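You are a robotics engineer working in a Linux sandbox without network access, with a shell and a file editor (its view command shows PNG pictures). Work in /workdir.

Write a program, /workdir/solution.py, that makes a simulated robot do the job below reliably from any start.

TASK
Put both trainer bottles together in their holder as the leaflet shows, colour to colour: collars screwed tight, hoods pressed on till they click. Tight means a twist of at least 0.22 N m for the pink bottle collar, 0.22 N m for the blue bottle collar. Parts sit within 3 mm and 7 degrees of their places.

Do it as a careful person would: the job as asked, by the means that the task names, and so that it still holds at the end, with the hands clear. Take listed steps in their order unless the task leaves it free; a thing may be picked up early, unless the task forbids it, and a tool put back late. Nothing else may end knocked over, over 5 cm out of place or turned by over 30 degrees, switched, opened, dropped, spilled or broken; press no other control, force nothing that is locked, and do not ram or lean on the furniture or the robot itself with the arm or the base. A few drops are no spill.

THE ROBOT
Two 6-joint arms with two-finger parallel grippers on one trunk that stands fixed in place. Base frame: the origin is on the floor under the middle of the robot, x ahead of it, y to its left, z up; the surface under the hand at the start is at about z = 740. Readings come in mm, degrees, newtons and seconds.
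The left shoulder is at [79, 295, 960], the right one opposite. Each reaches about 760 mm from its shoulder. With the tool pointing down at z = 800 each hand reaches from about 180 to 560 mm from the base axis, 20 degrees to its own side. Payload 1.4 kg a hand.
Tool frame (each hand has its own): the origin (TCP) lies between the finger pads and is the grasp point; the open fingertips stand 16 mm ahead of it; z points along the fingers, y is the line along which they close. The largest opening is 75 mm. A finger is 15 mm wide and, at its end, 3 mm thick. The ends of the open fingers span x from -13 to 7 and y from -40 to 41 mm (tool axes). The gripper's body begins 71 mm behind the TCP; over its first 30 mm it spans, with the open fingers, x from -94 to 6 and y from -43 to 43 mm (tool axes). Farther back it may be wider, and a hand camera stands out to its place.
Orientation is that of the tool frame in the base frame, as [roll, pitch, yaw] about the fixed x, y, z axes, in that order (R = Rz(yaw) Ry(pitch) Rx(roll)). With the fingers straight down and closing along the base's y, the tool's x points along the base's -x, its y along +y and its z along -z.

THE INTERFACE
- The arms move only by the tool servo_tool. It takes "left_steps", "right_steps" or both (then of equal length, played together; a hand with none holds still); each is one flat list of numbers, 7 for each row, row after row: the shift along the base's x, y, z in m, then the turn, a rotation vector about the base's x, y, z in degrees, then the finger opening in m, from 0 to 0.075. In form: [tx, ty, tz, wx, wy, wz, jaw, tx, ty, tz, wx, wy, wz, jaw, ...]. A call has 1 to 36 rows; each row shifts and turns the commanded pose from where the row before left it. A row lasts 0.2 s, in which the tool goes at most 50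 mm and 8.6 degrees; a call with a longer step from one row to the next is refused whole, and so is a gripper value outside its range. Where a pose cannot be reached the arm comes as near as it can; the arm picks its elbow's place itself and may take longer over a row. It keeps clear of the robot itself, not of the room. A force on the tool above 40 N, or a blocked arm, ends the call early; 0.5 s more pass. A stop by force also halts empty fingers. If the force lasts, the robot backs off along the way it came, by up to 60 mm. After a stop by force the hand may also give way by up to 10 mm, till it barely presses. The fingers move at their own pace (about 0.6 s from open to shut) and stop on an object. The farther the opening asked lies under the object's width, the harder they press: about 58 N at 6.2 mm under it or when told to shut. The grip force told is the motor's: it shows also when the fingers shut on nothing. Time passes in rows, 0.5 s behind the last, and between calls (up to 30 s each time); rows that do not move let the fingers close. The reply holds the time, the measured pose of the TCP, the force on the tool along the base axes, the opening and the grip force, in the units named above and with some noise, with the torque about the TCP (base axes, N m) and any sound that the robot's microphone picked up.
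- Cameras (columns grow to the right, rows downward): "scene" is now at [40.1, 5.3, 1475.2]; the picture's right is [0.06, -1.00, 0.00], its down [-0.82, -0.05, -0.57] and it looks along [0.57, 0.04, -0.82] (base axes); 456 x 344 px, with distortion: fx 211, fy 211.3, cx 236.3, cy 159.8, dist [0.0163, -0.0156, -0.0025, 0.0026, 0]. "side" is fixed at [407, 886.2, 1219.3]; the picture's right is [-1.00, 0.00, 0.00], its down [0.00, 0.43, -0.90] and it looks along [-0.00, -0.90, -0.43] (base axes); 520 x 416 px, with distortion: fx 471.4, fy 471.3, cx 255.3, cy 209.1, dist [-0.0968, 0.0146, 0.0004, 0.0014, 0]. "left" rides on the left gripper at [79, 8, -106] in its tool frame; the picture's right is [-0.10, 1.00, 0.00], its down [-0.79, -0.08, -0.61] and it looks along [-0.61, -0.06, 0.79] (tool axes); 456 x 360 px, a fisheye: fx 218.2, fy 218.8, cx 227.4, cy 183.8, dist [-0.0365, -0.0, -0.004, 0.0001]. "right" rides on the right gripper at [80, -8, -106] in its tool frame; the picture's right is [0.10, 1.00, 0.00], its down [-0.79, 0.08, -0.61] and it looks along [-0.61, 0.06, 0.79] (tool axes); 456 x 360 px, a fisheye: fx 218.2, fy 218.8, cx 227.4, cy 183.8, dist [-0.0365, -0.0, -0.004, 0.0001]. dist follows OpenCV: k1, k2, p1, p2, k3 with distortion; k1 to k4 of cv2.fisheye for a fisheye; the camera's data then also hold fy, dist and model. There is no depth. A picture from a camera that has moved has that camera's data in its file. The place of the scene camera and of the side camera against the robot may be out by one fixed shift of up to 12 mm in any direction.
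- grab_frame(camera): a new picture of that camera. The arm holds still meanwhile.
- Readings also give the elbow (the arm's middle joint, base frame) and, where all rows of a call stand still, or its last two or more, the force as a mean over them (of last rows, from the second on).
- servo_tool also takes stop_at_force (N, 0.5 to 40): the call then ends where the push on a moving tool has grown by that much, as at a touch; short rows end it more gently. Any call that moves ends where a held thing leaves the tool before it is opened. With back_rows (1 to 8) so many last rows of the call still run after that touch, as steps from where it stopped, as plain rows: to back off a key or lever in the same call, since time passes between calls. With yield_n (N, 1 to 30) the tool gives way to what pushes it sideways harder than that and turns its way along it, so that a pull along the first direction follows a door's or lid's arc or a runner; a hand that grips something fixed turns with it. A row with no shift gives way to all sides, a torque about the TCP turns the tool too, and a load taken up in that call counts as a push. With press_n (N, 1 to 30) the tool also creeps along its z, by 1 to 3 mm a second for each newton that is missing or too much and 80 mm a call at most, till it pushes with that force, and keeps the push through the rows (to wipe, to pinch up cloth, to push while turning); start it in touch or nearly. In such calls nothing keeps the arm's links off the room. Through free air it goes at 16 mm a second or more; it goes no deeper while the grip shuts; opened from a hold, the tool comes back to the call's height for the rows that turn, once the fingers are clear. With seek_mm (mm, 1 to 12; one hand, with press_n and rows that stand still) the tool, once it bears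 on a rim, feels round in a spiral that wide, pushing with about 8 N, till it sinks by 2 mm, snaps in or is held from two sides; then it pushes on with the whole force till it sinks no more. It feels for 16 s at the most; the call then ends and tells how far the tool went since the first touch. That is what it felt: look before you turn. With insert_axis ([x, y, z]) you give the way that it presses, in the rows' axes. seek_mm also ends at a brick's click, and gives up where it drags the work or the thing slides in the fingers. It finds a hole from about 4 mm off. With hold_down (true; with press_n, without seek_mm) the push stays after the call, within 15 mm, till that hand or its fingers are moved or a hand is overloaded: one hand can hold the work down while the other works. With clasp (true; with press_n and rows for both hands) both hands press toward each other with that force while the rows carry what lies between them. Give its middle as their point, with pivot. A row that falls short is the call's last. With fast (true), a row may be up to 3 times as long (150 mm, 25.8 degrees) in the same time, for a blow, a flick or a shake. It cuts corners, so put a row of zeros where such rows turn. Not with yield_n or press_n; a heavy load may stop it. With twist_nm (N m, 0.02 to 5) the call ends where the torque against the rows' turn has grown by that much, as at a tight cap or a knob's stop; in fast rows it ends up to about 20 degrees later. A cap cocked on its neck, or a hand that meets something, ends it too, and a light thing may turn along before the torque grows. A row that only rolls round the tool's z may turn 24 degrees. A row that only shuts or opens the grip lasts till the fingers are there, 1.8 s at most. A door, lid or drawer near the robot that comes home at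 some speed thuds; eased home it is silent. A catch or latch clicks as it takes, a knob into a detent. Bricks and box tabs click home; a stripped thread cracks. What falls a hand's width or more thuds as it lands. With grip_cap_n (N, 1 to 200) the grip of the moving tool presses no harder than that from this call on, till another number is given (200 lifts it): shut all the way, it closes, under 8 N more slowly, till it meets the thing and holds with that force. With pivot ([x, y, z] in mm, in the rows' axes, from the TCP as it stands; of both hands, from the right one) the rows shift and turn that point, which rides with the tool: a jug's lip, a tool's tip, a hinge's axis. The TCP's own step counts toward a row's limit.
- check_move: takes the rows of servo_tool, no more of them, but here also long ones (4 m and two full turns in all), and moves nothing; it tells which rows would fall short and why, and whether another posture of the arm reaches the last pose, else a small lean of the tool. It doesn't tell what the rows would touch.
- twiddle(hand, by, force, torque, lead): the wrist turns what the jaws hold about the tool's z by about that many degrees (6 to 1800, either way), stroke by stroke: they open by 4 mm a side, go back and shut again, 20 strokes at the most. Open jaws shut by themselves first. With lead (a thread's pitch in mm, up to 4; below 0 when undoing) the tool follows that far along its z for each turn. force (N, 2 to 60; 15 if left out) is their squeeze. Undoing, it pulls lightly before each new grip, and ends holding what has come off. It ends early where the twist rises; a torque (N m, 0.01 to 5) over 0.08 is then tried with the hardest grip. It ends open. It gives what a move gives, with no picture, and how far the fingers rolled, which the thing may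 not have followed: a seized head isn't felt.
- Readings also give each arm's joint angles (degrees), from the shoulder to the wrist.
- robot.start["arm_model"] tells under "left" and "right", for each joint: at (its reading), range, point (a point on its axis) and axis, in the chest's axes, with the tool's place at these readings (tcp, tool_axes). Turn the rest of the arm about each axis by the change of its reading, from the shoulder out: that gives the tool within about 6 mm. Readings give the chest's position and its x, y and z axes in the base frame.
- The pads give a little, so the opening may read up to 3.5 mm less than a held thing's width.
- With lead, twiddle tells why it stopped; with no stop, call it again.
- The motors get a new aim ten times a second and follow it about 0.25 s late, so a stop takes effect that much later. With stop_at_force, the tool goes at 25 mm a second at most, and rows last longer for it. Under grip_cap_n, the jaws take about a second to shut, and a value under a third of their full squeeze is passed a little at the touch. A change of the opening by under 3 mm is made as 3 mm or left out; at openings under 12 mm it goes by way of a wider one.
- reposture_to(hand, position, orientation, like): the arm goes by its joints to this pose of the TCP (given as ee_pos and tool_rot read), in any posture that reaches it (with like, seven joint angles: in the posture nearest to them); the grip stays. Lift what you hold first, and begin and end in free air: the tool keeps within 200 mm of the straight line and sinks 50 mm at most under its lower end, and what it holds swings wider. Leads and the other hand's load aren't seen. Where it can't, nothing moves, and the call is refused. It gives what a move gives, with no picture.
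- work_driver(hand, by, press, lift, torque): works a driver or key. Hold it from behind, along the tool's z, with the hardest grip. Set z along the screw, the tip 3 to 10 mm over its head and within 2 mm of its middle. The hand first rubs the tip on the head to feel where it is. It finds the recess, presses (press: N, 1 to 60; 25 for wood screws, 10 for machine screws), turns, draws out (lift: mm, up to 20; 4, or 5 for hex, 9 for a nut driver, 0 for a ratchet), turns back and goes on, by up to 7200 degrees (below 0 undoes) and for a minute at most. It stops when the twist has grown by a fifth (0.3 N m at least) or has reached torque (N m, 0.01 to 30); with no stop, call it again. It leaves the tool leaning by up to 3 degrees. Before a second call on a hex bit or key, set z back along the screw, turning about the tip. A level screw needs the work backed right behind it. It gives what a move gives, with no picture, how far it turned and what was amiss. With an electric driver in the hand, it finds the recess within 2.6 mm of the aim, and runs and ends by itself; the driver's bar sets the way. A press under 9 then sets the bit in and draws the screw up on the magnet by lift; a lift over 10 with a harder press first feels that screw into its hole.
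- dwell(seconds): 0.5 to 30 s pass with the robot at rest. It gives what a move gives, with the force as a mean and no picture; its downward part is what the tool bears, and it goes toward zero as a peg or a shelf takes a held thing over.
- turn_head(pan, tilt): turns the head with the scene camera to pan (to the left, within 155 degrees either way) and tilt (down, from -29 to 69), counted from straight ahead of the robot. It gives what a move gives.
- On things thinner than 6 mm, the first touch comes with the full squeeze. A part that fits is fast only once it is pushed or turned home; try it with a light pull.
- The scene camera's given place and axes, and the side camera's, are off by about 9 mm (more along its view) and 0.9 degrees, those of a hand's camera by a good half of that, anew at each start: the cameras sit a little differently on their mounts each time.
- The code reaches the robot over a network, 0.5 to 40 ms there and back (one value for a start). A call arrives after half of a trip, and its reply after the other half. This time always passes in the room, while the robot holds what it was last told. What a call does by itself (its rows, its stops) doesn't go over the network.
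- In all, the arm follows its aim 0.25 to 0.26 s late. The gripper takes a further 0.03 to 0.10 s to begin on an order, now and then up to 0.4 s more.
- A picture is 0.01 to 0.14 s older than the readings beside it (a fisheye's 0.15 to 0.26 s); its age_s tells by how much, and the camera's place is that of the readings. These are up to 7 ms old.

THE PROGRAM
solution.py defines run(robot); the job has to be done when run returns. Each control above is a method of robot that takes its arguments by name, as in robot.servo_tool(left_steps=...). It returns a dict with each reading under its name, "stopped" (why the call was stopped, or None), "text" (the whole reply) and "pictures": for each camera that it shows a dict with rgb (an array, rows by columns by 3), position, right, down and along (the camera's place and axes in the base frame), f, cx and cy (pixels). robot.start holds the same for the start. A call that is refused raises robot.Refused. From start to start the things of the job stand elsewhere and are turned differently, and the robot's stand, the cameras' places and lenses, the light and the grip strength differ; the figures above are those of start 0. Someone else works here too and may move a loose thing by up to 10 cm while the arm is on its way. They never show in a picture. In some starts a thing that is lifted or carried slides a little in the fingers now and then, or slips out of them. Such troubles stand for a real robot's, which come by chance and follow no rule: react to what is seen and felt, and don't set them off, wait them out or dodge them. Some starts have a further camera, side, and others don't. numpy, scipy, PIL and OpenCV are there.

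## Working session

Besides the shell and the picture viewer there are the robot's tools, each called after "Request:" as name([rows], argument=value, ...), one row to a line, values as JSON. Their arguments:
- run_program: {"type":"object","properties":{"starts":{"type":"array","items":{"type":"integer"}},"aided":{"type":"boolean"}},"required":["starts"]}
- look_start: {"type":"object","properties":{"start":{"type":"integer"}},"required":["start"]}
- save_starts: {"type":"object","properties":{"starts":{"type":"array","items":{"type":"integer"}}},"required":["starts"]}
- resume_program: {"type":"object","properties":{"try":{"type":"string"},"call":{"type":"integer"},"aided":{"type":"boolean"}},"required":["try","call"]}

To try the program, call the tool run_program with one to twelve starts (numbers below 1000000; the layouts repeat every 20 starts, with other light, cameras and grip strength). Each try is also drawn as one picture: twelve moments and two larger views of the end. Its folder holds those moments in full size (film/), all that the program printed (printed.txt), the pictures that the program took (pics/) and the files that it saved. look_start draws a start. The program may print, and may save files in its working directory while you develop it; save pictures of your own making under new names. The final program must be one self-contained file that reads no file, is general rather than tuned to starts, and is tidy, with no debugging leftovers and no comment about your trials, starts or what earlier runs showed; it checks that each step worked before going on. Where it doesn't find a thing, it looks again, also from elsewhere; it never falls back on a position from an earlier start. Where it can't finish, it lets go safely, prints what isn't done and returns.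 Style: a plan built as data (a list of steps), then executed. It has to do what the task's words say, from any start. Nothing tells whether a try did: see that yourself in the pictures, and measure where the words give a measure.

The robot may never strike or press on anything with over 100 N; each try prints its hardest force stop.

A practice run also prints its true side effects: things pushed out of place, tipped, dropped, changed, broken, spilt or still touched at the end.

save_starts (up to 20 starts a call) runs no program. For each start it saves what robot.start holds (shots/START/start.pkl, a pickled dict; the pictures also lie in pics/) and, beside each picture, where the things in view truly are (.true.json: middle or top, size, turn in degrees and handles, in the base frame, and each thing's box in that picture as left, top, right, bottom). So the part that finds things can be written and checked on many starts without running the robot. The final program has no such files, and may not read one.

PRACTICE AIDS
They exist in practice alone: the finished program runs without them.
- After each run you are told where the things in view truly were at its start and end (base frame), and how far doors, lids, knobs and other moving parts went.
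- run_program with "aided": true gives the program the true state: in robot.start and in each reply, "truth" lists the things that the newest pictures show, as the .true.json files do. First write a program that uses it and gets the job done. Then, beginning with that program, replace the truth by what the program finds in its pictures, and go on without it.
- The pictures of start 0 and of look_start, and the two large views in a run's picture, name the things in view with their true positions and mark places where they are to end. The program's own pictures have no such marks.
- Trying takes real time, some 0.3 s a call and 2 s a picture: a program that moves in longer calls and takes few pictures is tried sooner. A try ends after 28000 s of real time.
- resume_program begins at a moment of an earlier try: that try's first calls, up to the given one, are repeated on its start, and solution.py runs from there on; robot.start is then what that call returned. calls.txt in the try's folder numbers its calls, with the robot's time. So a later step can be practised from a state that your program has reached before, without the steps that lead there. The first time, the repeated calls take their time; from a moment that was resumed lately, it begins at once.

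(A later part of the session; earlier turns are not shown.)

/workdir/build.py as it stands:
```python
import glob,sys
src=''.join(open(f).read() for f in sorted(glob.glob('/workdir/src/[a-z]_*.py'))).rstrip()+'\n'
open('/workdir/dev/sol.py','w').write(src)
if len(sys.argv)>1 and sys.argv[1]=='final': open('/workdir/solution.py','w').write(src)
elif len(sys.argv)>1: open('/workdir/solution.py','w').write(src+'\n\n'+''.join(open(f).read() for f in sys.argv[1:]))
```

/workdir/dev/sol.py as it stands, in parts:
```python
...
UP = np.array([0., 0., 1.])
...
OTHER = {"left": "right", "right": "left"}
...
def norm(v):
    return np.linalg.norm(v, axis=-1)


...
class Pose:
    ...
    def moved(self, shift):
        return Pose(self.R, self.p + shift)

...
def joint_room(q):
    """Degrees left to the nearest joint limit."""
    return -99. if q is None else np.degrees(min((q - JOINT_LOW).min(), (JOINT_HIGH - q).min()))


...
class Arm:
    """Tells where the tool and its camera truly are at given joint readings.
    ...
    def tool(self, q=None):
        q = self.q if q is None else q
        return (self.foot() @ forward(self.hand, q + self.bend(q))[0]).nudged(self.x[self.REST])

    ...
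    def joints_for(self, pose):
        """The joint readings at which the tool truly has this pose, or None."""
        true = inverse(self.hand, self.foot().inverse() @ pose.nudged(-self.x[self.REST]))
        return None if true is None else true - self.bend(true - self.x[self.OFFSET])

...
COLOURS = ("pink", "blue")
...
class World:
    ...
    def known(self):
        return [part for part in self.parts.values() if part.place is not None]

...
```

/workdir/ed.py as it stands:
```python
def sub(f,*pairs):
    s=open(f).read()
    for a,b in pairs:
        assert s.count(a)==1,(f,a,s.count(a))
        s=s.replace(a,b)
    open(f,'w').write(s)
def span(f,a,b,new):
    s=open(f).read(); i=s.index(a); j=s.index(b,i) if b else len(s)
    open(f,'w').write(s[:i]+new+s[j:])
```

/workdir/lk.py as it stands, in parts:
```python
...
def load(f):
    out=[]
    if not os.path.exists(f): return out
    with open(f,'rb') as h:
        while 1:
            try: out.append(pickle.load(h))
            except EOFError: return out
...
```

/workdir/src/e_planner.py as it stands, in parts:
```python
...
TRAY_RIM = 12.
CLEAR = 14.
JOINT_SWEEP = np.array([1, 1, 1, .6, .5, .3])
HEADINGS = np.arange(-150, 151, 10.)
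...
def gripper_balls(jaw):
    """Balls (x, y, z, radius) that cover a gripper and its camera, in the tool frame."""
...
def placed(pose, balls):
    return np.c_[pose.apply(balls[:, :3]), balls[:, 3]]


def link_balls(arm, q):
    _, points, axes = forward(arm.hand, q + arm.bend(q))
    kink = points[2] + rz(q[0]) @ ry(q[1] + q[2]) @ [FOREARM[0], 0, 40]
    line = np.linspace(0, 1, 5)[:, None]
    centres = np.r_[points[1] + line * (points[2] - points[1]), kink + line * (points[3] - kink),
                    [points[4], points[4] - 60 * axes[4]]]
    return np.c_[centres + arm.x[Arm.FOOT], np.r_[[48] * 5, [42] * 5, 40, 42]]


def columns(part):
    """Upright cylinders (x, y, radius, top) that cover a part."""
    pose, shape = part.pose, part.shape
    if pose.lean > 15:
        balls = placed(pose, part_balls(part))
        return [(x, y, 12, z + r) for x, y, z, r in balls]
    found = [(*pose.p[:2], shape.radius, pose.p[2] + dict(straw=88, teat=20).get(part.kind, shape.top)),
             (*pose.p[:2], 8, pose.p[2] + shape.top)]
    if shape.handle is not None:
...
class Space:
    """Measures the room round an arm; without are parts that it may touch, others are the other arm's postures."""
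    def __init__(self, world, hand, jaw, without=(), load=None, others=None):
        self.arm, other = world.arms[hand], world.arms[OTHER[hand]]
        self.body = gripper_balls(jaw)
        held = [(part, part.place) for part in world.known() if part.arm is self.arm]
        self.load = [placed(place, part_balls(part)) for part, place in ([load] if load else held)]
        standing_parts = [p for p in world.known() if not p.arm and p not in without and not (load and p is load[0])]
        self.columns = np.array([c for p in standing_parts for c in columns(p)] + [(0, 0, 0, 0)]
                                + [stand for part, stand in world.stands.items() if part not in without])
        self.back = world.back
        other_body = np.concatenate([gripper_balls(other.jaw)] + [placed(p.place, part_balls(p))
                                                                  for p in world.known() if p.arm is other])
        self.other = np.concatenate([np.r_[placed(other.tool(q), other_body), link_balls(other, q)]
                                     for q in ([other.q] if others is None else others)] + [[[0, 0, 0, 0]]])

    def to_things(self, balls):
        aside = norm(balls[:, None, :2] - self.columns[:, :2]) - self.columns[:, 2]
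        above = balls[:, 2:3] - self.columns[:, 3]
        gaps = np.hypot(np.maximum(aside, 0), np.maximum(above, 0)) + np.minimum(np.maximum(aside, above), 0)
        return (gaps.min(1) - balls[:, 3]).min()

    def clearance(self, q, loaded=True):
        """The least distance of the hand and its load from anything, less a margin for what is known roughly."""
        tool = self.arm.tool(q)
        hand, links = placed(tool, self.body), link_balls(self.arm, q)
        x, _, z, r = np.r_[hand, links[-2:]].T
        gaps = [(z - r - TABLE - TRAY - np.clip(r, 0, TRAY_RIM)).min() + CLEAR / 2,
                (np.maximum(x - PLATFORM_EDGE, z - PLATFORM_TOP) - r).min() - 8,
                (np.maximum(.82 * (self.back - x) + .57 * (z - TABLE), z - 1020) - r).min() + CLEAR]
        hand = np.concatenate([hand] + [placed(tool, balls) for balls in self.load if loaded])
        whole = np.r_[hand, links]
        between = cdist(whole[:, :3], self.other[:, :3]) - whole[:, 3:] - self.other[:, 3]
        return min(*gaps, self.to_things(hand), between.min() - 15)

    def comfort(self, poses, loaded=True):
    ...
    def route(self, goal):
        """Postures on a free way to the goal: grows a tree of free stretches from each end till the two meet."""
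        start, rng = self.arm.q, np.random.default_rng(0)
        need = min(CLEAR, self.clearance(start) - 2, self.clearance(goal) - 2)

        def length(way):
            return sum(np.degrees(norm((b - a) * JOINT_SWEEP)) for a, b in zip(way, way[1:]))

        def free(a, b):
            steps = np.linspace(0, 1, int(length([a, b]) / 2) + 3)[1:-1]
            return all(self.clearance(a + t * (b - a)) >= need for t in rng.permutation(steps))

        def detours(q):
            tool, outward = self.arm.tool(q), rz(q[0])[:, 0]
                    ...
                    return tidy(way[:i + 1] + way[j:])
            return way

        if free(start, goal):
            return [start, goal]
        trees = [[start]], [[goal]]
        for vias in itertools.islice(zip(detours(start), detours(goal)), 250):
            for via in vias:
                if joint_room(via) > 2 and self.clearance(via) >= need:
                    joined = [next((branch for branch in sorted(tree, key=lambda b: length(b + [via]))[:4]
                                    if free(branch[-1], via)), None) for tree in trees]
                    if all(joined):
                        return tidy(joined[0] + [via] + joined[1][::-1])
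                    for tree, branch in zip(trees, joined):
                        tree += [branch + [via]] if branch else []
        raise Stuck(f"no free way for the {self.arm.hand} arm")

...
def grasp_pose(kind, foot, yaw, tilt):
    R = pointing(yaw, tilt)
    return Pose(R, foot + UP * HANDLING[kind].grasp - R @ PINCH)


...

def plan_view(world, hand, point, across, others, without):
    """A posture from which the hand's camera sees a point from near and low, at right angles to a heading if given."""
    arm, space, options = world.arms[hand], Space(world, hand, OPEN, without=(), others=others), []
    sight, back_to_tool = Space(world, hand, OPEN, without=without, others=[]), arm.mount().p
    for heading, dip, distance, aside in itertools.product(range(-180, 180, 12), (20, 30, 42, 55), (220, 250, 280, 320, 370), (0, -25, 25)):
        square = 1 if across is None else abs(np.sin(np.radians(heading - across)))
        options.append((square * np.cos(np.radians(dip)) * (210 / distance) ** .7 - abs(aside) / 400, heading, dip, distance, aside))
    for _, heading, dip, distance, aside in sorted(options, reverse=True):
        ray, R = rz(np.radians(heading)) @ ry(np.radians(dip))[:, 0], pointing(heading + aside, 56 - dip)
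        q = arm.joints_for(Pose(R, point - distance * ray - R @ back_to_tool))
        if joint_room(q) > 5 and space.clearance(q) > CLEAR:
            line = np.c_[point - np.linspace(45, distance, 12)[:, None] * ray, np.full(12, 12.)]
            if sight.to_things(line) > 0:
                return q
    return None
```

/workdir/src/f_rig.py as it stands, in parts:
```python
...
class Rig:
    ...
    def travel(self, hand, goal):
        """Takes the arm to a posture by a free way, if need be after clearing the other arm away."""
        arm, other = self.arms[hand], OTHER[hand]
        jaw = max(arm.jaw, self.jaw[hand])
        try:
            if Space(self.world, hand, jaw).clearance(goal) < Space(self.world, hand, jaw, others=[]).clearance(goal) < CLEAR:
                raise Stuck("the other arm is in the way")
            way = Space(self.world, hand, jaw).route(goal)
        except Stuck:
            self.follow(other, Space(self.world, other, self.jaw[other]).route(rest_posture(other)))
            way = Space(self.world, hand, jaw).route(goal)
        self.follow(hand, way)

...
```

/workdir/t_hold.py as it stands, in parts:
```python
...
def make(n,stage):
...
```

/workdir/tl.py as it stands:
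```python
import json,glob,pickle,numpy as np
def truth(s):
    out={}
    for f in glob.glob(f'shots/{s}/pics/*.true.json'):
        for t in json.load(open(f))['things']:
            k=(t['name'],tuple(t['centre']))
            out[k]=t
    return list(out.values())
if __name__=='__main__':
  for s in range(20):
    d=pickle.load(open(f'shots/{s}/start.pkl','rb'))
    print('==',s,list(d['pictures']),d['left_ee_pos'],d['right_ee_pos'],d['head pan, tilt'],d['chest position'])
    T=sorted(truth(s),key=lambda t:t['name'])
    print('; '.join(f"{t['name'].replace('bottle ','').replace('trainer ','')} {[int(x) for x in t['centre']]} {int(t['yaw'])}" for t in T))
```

```bash
cd /workdir; cat > e1.py <<'E'
from ed import *
f='src/e_planner.py'
sub(f,('''    return np.c_[centres + arm.x[Arm.FOOT], np.r_[[48] * 5, [42] * 5, 40, 42]]
''','''    return np.c_[centres + arm.x[Arm.FOOT], np.r_[[48] * 5, [42] * 5, 40, 42]]


def arm_balls(arm, q, body):
    """Balls round a whole arm, as the other arm has to respect them."""
    return np.r_[placed(arm.tool(q), body), link_balls(arm, q) + [0, 0, 0, LINK_MARGIN]]


def gap(a, b):
    return (cdist(a[:, :3], b[:, :3]) - a[:, 3:] - b[:, 3]).min()
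'''),
('CLEAR = 14.\n','CLEAR, LINK_MARGIN = 14., 10.\n'),
('''        self.other = np.concatenate([np.r_[placed(other.tool(q), other_body), link_balls(other, q)]
                                     for q in ([other.q] if others is None else others)] + [[[0, 0, 0, 0]]])
''','''        postures = [other.q] if others is None else others
        self.other = np.concatenate([arm_balls(other, q, other_body) for q in postures] + [np.zeros((1, 4))])
'''),
('''        whole = np.r_[hand, links]
        between = cdist(whole[:, :3], self.other[:, :3]) - whole[:, 3:] - self.other[:, 3]
        return min(*gaps, self.to_things(hand), between.min() - 15)
''','''        return min(*gaps, self.to_things(hand), gap(np.r_[hand, links + [0, 0, 0, LINK_MARGIN]], self.other) - 10)
'''),
('''        need = min(CLEAR, self.clearance(start) - 2, self.clearance(goal) - 2)

''','''        ends = [(q, self.clearance(q) - 2) for q in (start, goal)]

'''),
('''        def free(a, b):
            steps = np.linspace(0, 1, int(length([a, b]) / 2) + 3)[1:-1]
            return all(self.clearance(a + t * (b - a)) >= need for t in rng.permutation(steps))
''','''        def clear(q):
            return self.clearance(q) >= min(CLEAR, *(room + .5 * length([q, end]) for end, room in ends))

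        def free(a, b):
            steps = np.linspace(0, 1, int(length([a, b]) / 2) + 3)[1:-1]
            return all(clear(a + t * (b - a)) for t in rng.permutation(steps))
'''),
('joint_room(via) > 2 and self.clearance(via) >= need','joint_room(via) > 2 and clear(via)'),
('''def plan_view(''','''def plan_tightening(world, collar):
    """How one hand can hold the bottle, a handle between its fingers, while the other one turns the collar.

    Gives the holding hand, its heading and tilt, and the turning hand's tilt and headings.
    """
    bottle, options = world.parts[collar.colour, "bottle"], []
    stack = [p for p in world.known() if p.colour == collar.colour and p.fitted]
    yaws, body = np.arange(175, -180, -5.), gripper_balls(62)

    def reachable(space, kind, foot, tilt, way_in):
        found = {}
        for yaw in yaws:
            pose = grasp_pose(kind, foot, yaw, tilt)
            comfort = space.comfort([pose, pose.moved(way_in(pose))])
            if comfort > 0:
                found[yaw] = comfort, arm_balls(space.arm, space.arm.joints_for(pose), body)
        return found

    for holder, turner in OTHER.items():
        holding, turning = (Space(world, hand, 68, without=stack, others=[]) for hand in (holder, turner))
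        turns_by_tilt = {tilt: reachable(turning, "collar", collar.pose.p, tilt, lambda pose: 40 * UP)
                         for tilt in (0, 15, 30, 40, 48, 55, 62)}
        for lean, low in ((-50, 18), (-56, 14), (-62, 8), (-68, 2), (-73, 0), (70, 8), (74, 0)):
            holds = reachable(holding, "bottle", bottle.pose.p - low * UP, lean, lambda pose: -50 * pose.R[:, 2])
            for (heading, (ease, held)), (tilt, turned) in itertools.product(holds.items(), turns_by_tilt.items()):
                scores = {yaw: min(comfort, (gap(held, balls) - 6) / 20) for yaw, (comfort, balls) in turned.items()}
                for first in scores:
                    score = min(ease, *(scores.get(first - k, -1) for k in range(0, 21, 5)))
                    options.append((score, holder, heading, lean, low, tilt, first))
    return max(options, default=(-1,))


def plan_view('''))
sub('src/f_rig.py',("if Space(self.world, hand, jaw).clearance(goal) < Space(self.world, hand, jaw, others=[]).clearance(goal) < CLEAR:","if Space(self.world, hand, jaw).clearance(goal) < min(CLEAR, Space(self.world, hand, jaw, others=[]).clearance(goal)):"))
E
python3 e1.py; python3 build.py; cat > t_hold3.py <<'E'
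import sys; a=sys.argv[1:]; sys.argv=['x','15']
from t_hold import *
for n in range(int(a[0]),20,2):
    for c in COLOURS:
        w=make(n,(c,'collar')); t=time.time(); r=plan_tightening(w,w.parts[c,'collar']); print(n,c,w.parts[c,'bottle'].pose.p[:2],[v if isinstance(v,str) else round(float(v),2) for v in r],round(time.time()-t,1),flush=True)
E
(python3 t_hold3.py 0 > /tmp/h0 & python3 t_hold3.py 1 > /tmp/h1; wait); cat /tmp/h0 /tmp/h1 | sort -n
```

```text
0 blue [490.    5.6] [0.74, 'right', -80.0, -62.0, 8.0, 62.0, -5.0] 1.4
0 pink [472.  134.4] [0.77, 'left', 80.0, -56.0, 14.0, 48.0, 75.0] 1.5
1 blue [484.3  34.5] [0.94, 'right', -75.0, -56.0, 14.0, 40.0, -65.0] 1.4
1 pink [387.7 121.5] [0.97, 'left', 95.0, -56.0, 14.0, 48.0, 105.0] 1.9
2 blue [520.5  70.6] [0.77, 'left', 80.0, -56.0, 14.0, 48.0, 75.0] 1.3
2 pink [547.5 -56.6] [0.74, 'right', -85.0, -62.0, 8.0, 62.0, -10.0] 0.9
3 blue [470.3  26.5] [0.97, 'right', -75.0, -56.0, 14.0, 48.0, -65.0] 1.6
3 pink [357.7  91.5] [0.97, 'left', 90.0, -56.0, 14.0, 48.0, 100.0] 1.9
4 blue [365.   45.3] [0.97, 'right', -70.0, -56.0, 14.0, 48.0, -60.0] 2.0
4 pink [235.   40.7] [0.73, 'left', 70.0, -56.0, 14.0, 62.0, 135.0] 1.7
5 blue [ 513.5 -154.4] [0.74, 'right', -95.0, -62.0, 8.0, 62.0, -20.0] 1.0
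5 pink [456.5 -37.6] [0.97, 'left', 75.0, -56.0, 14.0, 48.0, 85.0] 2.1
6 blue [366.4  45.2] [0.97, 'right', -70.0, -56.0, 14.0, 48.0, -60.0] 2.4
6 pink [495.6  58.8] [0.97, 'right', -75.0, -56.0, 14.0, 48.0, -65.0] 1.2
7 blue [263.1  57.5] [0.92, 'left', 80.0, -56.0, 14.0, 40.0, 90.0] 1.7
7 pink [376.9  -5.5] [0.97, 'left', 75.0, -56.0, 14.0, 48.0, 85.0] 2.0
8 blue [388.7 -11.7] [0.97, 'left', 75.0, -56.0, 14.0, 48.0, 85.0] 2.7
8 pink [509.3 -60.3] [0.97, 'right', -85.0, -56.0, 14.0, 48.0, -75.0] 1.0
9 blue [539.2 165. ] [0.61, 'left', 100.0, -50.0, 18.0, 62.0, 85.0] 0.8
9 pink [436.8  85. ] [0.97, 'right', -65.0, -56.0, 14.0, 48.0, -55.0] 2.4
10 blue [389.5 -15.8] [0.94, 'right', -60.0, -50.0, 18.0, 48.0, -50.0] 2.2
10 pink [398.5 113.8] [0.75, 'left', 65.0, -50.0, 18.0, 55.0, 60.0] 1.6
11 blue [435.3 -23.5] [0.97, 'right', -70.0, -56.0, 14.0, 48.0, -60.0] 2.0
11 pink [ 338.7 -110.5] [0.84, 'right', -55.0, -50.0, 18.0, 62.0, -40.0] 1.5
12 blue [389.9 100.2] [0.97, 'left', 90.0, -56.0, 14.0, 48.0, 100.0] 2.2
12 pink [512.1  55.8] [0.97, 'left', 85.0, -56.0, 14.0, 48.0, 95.0] 1.2
13 blue [286.2 121.4] [0.97, 'left', 95.0, -56.0, 14.0, 48.0, 105.0] 1.8
13 pink [413.8  96.6] [0.97, 'left', 90.0, -56.0, 14.0, 48.0, 100.0] 1.6
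14 blue [430.2  30. ] [0.9, 'left', 80.0, -50.0, 18.0, 62.0, 90.0] 1.5
14 pink [305.8  -8. ] [0.97, 'right', -70.0, -56.0, 14.0, 48.0, -60.0] 2.0
15 blue [338.2  -4.5] [0.97, 'right', -75.0, -56.0, 14.0, 48.0, -65.0] 2.3
15 pink [467.8   4.5] [0.97, 'left', 80.0, -56.0, 14.0, 48.0, 90.0] 1.4
16 blue [548.9  67.4] [0.87, 'left', 85.0, -56.0, 14.0, 62.0, 90.0] 0.8
16 pink [419.1  60.6] [0.97, 'right', -70.0, -56.0, 14.0, 48.0, -60.0] 2.7
17 blue [376.1 -63.6] [0.97, 'left', 65.0, -56.0, 14.0, 48.0, 75.0] 1.8
17 pink [277.9  21.6] [0.91, 'left', 70.0, -56.0, 14.0, 48.0, 85.0] 1.7
18 blue [471.1   1.5] [0.85, 'left', 70.0, -56.0, 14.0, 40.0, 75.0] 1.8
18 pink [ 486.9 -127.5] [0.6, 'right', -100.0, -50.0, 18.0, 62.0, -40.0] 1.2
19 blue [350.3  17.8] [0.96, 'left', 55.0, -50.0, 18.0, 48.0, 65.0] 2.0
19 pink [275.7 124.2] [0.97, 'left', 90.0, -56.0, 14.0, 48.0, 100.0] 1.5
```

```bash
cd /workdir; tail -22 runs/008_start42/out.txt | cut -c1-220; echo; tail -20 runs/008_start50/out.txt | cut -c1-200; echo;  tail -18 runs/008_start47/out.txt | cut -c1-200; grep -h -A12 "===== .* teat" runs/008_start{44,56,42}/out.txt | grep -E "=====|fingers|held" | cut -c1-220
```

```text
===== pink teat ('left', 38, np.float64(-10.0), np.float64(-40.0))
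  look 252 r pwe9 pbo8 pri10 pst9 bwe10 bbo9 bri9 bst4 bte10 bco9 
  look 253 l pwe10 pbo9 pri8 pst4 pte10 pco9 pho10 bwe10 bbo9 bri9 bst8 
  look 255 l pwe10 pbo10 pri9 pst4 pte9 pco9 pho8 bwe10 bbo9 bri9 
  look 257 l pwe9 pbo10 pri9 pst4 pte10 pco10 pho7 bwe10 bbo9 bri9 
   STOP 260 stopped in row 3 (left hand): the held thing left the tool; the commanded pose is now the measured one
   fingers n260 z 785.6 lag [0. 0. 0.] [0. 0. 0.] F [-0.2, -0.7, 1.5] T [-0.02, -0.03, 0.01] w 6.9 g 38.0
  look 262 l pwe10 pbo10 pri9 pst5 pte1 pco9 pho9 bwe10 bbo9 bri9 bst9  | held teat 0.10 in [22.4  0.  35.1] lean 1.3 off [-64.3 319.  -64.3] true [-66. 317.] z[790.0, 830.0] t0
Traceback (most recent call last):
  File "solution.py", line 1551, in run
    P('=====',c,kind,choose_transfer(s.world,s.world.parts[c,kind])); s.fit(s.world.parts[c,kind]); s.save_state(f'done_{c}_{kind}')
                                                                      ~~~~~^^^^^^^^^^^^^^^^^^^^^^^
  File "solution.py", line 1430, in fit
    self.take(hand, part, take_yaw, tilt)
    ~~~~~~~~~^^^^^^^^^^^^^^^^^^^^^^^^^^^^
  File "solution.py", line 1371, in take
    self.confirm(hand, part)
    ~~~~~~~~~~~~^^^^^^^^^^^^
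  File "solution.py", line 1338, in confirm
    raise Stuck(f"the {part} is not where it was")
<run_path>.Stuck: the pink teat is not where it was


  look 139 l pst10 pte10 pco10 pho10 
  look 141 l pst10 pte10 pco10 pho9 
  look 143 l pst10 pte10 pco10 pho9 
   fingers n145 z 849.5 lag [2.  1.3 1.5] [ 0.1 -0.2  0.6] F [-0.6, -1.0, 0.1] T [-0.01, 0.01, -0.01] w 38.9 g 14.3
   STOP 146 stopped in row 3 (left hand): the held thing left the tool; the commanded pose is now the measured one
  look 147 l pst0 pte9 pco10 pho9  | held straw 0.03 in [ 33.1   0.  100.6] lean 0.4 off [-30.8 324.6  -5.1] true [-25. 318.] z[744.0, 842.0] t0
Traceback (most recent call last):
  File "solution.py", line 1551, in run
    P('=====',c,kind,choose_transfer(s.world,s.world.parts[c,kind])); s.fit(s.world.parts[c,kind]); s.save_state(f'done_{c}_{kind}')
                                                                      ~~~~~^^^^^^^^^^^^^^^^^^^^^^^
  File "solution.py", line 1430, in fit
    self.take(hand, part, take_yaw, tilt)
    ~~~~~~~~~^^^^^^^^^^^^^^^^^^^^^^^^^^^^
  File "solution.py", line 1371, in take
    self.confirm(hand, part)
    ~~~~~~~~~~~~^^^^^^^^^^^^
  File "solution.py", line 1338, in confirm
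    raise Stuck(f"the {part} is not where it was")
<run_path>.Stuck: the pink straw is not where it was


  look 49 l pte8 pco6 pho6 bwe5 
  look 50 r pwe10 pbo8 bwe9 bbo6 bri10 bte10 bco9 
  look 52 r pwe9 pbo8 bwe9 bbo4 bri10 bte10 bco9 
  look 54 r pwe9 pbo9 bwe9 bbo3 bri10 bte10 bco10 
Traceback (most recent call last):
  File "solution.py", line 1551, in run
    P('=====',c,kind,choose_transfer(s.world,s.world.parts[c,kind])); s.fit(s.world.parts[c,kind]); s.save_state(f'done_{c}_{kind}')
                                                                      ~~~~~^^^^^^^^^^^^^^^^^^^^^^^
  File "solution.py", line 1430, in fit
    self.take(hand, part, take_yaw, tilt)
    ~~~~~~~~~^^^^^^^^^^^^^^^^^^^^^^^^^^^^
  File "solution.py", line 1362, in take
    self.confirm(hand, part)
    ~~~~~~~~~~~~^^^^^^^^^^^^
  File "solution.py", line 1338, in confirm
    raise Stuck(f"the {part} is not where it was")
<run_path>.Stuck: the blue bottle is not where it was

===== pink teat ('left', 10, np.float64(10.0), np.float64(-60.0))
   fingers n242 z 786.9 lag [ 0.3 -0.3 -2.2] [-0.2 -0.   0.1] F [0.0, 0.1, 0.3] T [0.03, 0.0, -0.01] w 8.6 g 6.3
  look 244 l pte9 pco10 pho9 bwe10 bbo8 bri9  | held teat 0.91 in [ 5.4  0.5 42.2] lean 1.1 off [101.7 296.6 -65.2] true [ 98. 297.] z[798.0, 839.0] t1
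  look 246 l pwe9 pbo8 pri9 pst10 pte9 bwe9 bbo8 bri9 bst10 bco9  | held teat 0.91 in [ 5.4  0.6 42.1] lean 2.4 off [ 2.8 -1.9 32.7] true [ 2. -2.] z[895.0, 936.0] t2
  look 247 r pwe0 pbo5 pri7 pst10 pte9 pco2 bwe8 bbo8 bri9 bst5 bte8 bco3 bho5  | held teat 0.90 in [ 5.5  0.6 41.8] lean 1.7 off [ 2.8 -1.8 33. ] true [ 2. -2.] z[895.0, 936.0] t2
  look 249 l pwe9 pbo8 pri9 pst9 pte9 bwe9 bbo8 bri10 bst8 bte9 bco9  | held teat 0.93 in [ 5.5  0.6 41.9] lean 0.3 off [-0.7  0.8 19.1] true [-1.  0.] z[881.0, 922.0] t2
  look 250 r pwe0 pbo4 pri7 pst10 pte9 pco2 bwe8 bbo8 bri8 bst6 bte8 bco3 bho4  | held teat 0.92 in [ 5.5  0.6 41.9] lean 0.5 off [-0.7  0.8 19.1] true [-1.  0.] z[881.0, 922.0] t2
  look 252 l pwe9 pbo8 pri9 pst9 pte9 bwe9 bbo8 bri10 bst9 bte8 bco9  | held teat 0.93 in [ 5.5  0.6 42. ] lean 0.3 off [-0.5  0.6 11.1] true [-1.  0.] z[873.0, 914.0] t1
  look 253 r pwe0 pbo5 pri7 pst10 pte10 pco2 bwe8 bbo8 bri9 bst7 bte9 bco3 bho5  | held teat 0.96 in [ 5.5  0.6 41.9] lean 0.2 off [-0.5  0.6 11.1] true [-1.  0.] z[873.0, 914.0] t1
===== blue teat ('right', 20, np.float64(20.0), np.float64(50.0))
   fingers n296 z 786.4 lag [-9.6 -6.4  2.3] [ 1.9 -2.2 -2.7] F [0.5, 0.4, 0.2] T [-0.01, 0.0, 0.01] w 8.8 g 4.5
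  look 298 r pwe8 pbo10 pri9 bwe9 bbo9 bri9 bst6 bte9 bco9 bho9  | held teat 0.91 in [14.9 -0.1 38.8] lean 1.5 off [ -19.6 -254.2  -65. ] true [ -16. -252.] z[796.0, 838.0] t2
  look 300 r pwe9 pbo9 pri10 pst0 pte8 pco8 bwe9 bbo8 bri9 bst10 bte9  | held teat 0.89 in [15.4 -0.1 38.3] lean 2.5 off [ 9.4  0.9 30.1] true [9. 3.] z[890.0, 932.0] t2
  look 301 l pwe10 pbo8 pri10 pst0 pte9 bwe9 bbo10 bri9 bst10 bte10 bco10  | held teat 0.96 in [14.9 -0.1 39.5] lean 3.0 off [ 9.8  1.6 28.7] true [9. 3.] z[890.0, 932.0] t2
  look 303 r pwe9 pbo9 pri10 pst1 pte8 pco9 bwe8 bbo8 bri9 bst9 bte10  | held teat 0.97 in [14.9 -0.1 39.4] lean 1.1 off [ 3.5  1.1 15.2] true [3. 2.] z[876.0, 917.0] t1
  look 304 l pwe10 pbo8 pri10 pst0 pte9 bwe9 bbo10 bri9 bst9 bte10 bco10  | held teat 0.99 in [14.8 -0.1 39.7] lean 1.4 off [ 3.6  1.4 14.8] true [3. 2.] z[876.0, 917.0] t1
  look 306 r pwe9 pbo9 pri10 pst2 pte8 pco8 bwe8 bbo9 bri9 bst8 bte8  | held teat 0.84 in [14.7 -0.1 39.7] lean 1.0 off [ 3.5  1.1 10. ] true [3. 1.] z[872.0, 912.0] t1
  look 307 l pwe10 pbo8 pri10 pst0 pte9 bwe9 bbo10 bri9 bst9 bte10 bco10  | held teat 0.97 in [14.8 -0.1 39.7] lean 1.0 off [3.5 1.1 9.9] true [3. 1.] z[872.0, 912.0] t1
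===== pink teat ('left', 20, np.float64(0.0), np.float64(-30.0))
   STOP 268 stopped in row 3 (left hand): the held thing left the tool; the commanded pose is now the measured one
   fingers n268 z 787.3 lag [0. 0. 0.] [0. 0. 0.] F [-2.6, -0.4, -0.5] T [0.03, 0.0, 0.03] w 9.4 g 5.5
  look 270 l pwe10 pri9 pte7 pco9 pho9 bwe9 bbo4 bri7 bst10  | held teat 0.69 in [11.7  0.  41. ] lean 1.4 off [ 69.8 250.5 -66.2] true [ 63. 254.] z[796.0, 836.0] t0
  look 272 l pwe8 pbo8 pri8 pst10 pte9 pco10 bwe10 bbo7 bri9 bst10 bte7 bco8 bho10  | held teat 0.88 in [11.2 -0.1 41.5] lean 2.8 off [-0.8 -0.3 31.4] true [-3.  2.] z[894.0, 935.0] t0
  look 273 r pwe9 pbo9 pri9 pst5 pte6 bwe10 bbo9 bri8 bst9 bco10  | held teat 0.60 in [11.5 -0.  41. ] lean 2.1 off [-1.2  0.  31.9] true [-3.  2.] z[894.0, 935.0] t0
  look 275 l pwe8 pbo8 pri8 pst9 pte8 pco10 bwe10 bbo7 bri9 bst10 bte7 bco8 bho10  | held teat 0.81 in [11.4 -0.  41. ] lean 0.8 off [ 0.3 -0.3 18.3] true [-1.  1.] z[881.0, 922.0] t2
  look 276 r pwe9 pbo9 pri9 pst5 pte8 bwe10 bbo9 bri8 bst9 bco10  | held teat 0.79 in [11.5 -0.  40.9] lean 0.6 off [ 0.2 -0.2 18.4] true [-1.  1.] z[881.0, 922.0] t2
  look 278 l pwe8 pbo8 pri8 pst8 pte8 pco9 bwe10 bbo6 bri9 bst10 bte7 bco9 bho10  | held teat 0.77 in [11.4 -0.  41. ] lean 0.3 off [ 0.8  0.4 11.1] true [0. 2.] z[873.0, 915.0] t2
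===== blue teat ('right', 38, np.float64(10.0), np.float64(40.0))
   STOP 308 stopped in row 3 (right hand): the held thing left the tool; the commanded pose is now the measured one
   fingers n308 z 786.1 lag [0. 0. 0.] [0. 0. 0.] F [1.0, 0.4, 0.1] T [0.01, 0.04, -0.01] w 9.4 g 8.8
  look 310 r pwe8 pbo9 pri9 pte8 bwe10 bbo9 bri9 bst3 bte10 bco9 bho10  | held teat 0.98 in [22.1  0.1 34.9] lean 1.7 off [ -71.8 -259.2  -65.4] true [ -66. -260.] z[797.0, 837.0] t0
  look 312 r pri10 pte10 pco9 pho10 bwe8 bbo9 bri9 bst10 bte8  | held teat 0.84 in [21.9  0.  35.4] lean 1.5 off [-0.5 -0.7 30.4] true [-2. -1.] z[893.0, 933.0] t0
  look 313 l pwe9 pbo9 pri10 pst0 pte9 bwe9 bbo8 bri8 bst10 bte7 bco9  | held teat 0.74 in [22.6 -0.  33.7] lean 1.7 off [-1.8 -1.8 31.5] true [-2. -1.] z[893.0, 933.0] t0
  look 315 r pri10 pst0 pte10 pco9 pho10 bwe8 bbo9 bri9 bst8 bte8  | held teat 0.82 in [22.6 -0.  33.9] lean 0.1 off [-0.2  0.2 19.1] true [1. 0.] z[880.0, 921.0] t2
  look 316 l pwe9 pbo9 pri10 pst0 pte10 bwe9 bbo7 bri8 bst9 bte6 bco9  | held teat 0.62 in [22.6 -0.  33.9] lean 0.3 off [-0.2  0.2 19.1] true [1. 0.] z[880.0, 921.0] t2
  look 318 r pbo3 pri10 pst0 pte10 pco8 pho10 bwe8 bbo9 bri9 bst9 bte8  | held teat 0.83 in [22.6  0.  33.9] lean 0.2 off [0.4 0.3 8.7] true [1. 1.] z[870.0, 911.0] t2
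===== pink teat ('left', 38, np.float64(-10.0), np.float64(-40.0))
   STOP 260 stopped in row 3 (left hand): the held thing left the tool; the commanded pose is now the measured one
   fingers n260 z 785.6 lag [0. 0. 0.] [0. 0. 0.] F [-0.2, -0.7, 1.5] T [-0.02, -0.03, 0.01] w 6.9 g 38.0
  look 262 l pwe10 pbo10 pri9 pst5 pte1 pco9 pho9 bwe10 bbo9 bri9 bst9  | held teat 0.10 in [22.4  0.  35.1] lean 1.3 off [-64.3 319.  -64.3] true [-66. 317.] z[790.0, 830.0] t0
    P('=====',c,kind,choose_transfer(s.world,s.world.parts[c,kind])); s.fit(s.world.parts[c,kind]); s.save_state(f'done_{c}_{kind}')
```

```bash
cd /workdir; cat > t_moved.py <<'E'
from lk import *
import glob
for d in sorted(sum((glob.glob('/workdir/runs/'+a+'*') for a in sys.argv[1:]),[])):
    C=load(d+'/calls.pkl'); last={}; out=[]
    for n,name,kw,e in C:
        for t in e.get('truth') or []:
            k=t['name']
            if 'straw' in k or 'wide teat' in k: continue
            c=np.array(t['centre'])
            if k in last and norm((c-last[k][0])[:2])>12 and abs(c[2]-last[k][0][2])<3: out.append(f"{k} {last[k][0]}->{c} yaw {last[k][2]}->{t['yaw']} calls {last[k][1]}..{n} t={e.get('time_s')}")
            last[k]=(c,n,t['yaw'])
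    print(d[-12:],len(C),out[:5])
E
python3 t_moved.py 006 007 008
```

```text
s/006_start1 263 []
/006_start10 104 []
/006_start15 66 []
s/006_start2 18 []
s/006_start4 67 []
/007_start20 18 []
/007_start23 18 []
/007_start25 18 []
/007_start26 18 []
/007_start27 18 []
/007_start28 18 []
/007_start31 18 []
/007_start32 18 []
/007_start33 18 []
/007_start36 18 []
/007_start37 18 []
/007_start38 18 []
/008_start42 262 []
/008_start44 655 []
/008_start47 54 []
/008_start50 147 ['twin bottle holder [394.  50. 754.]->[330.  84. 754.] yaw -94.0->-92.0 calls 19..20 t=31.3']
/008_start53 56 []
/008_start56 462 []
```

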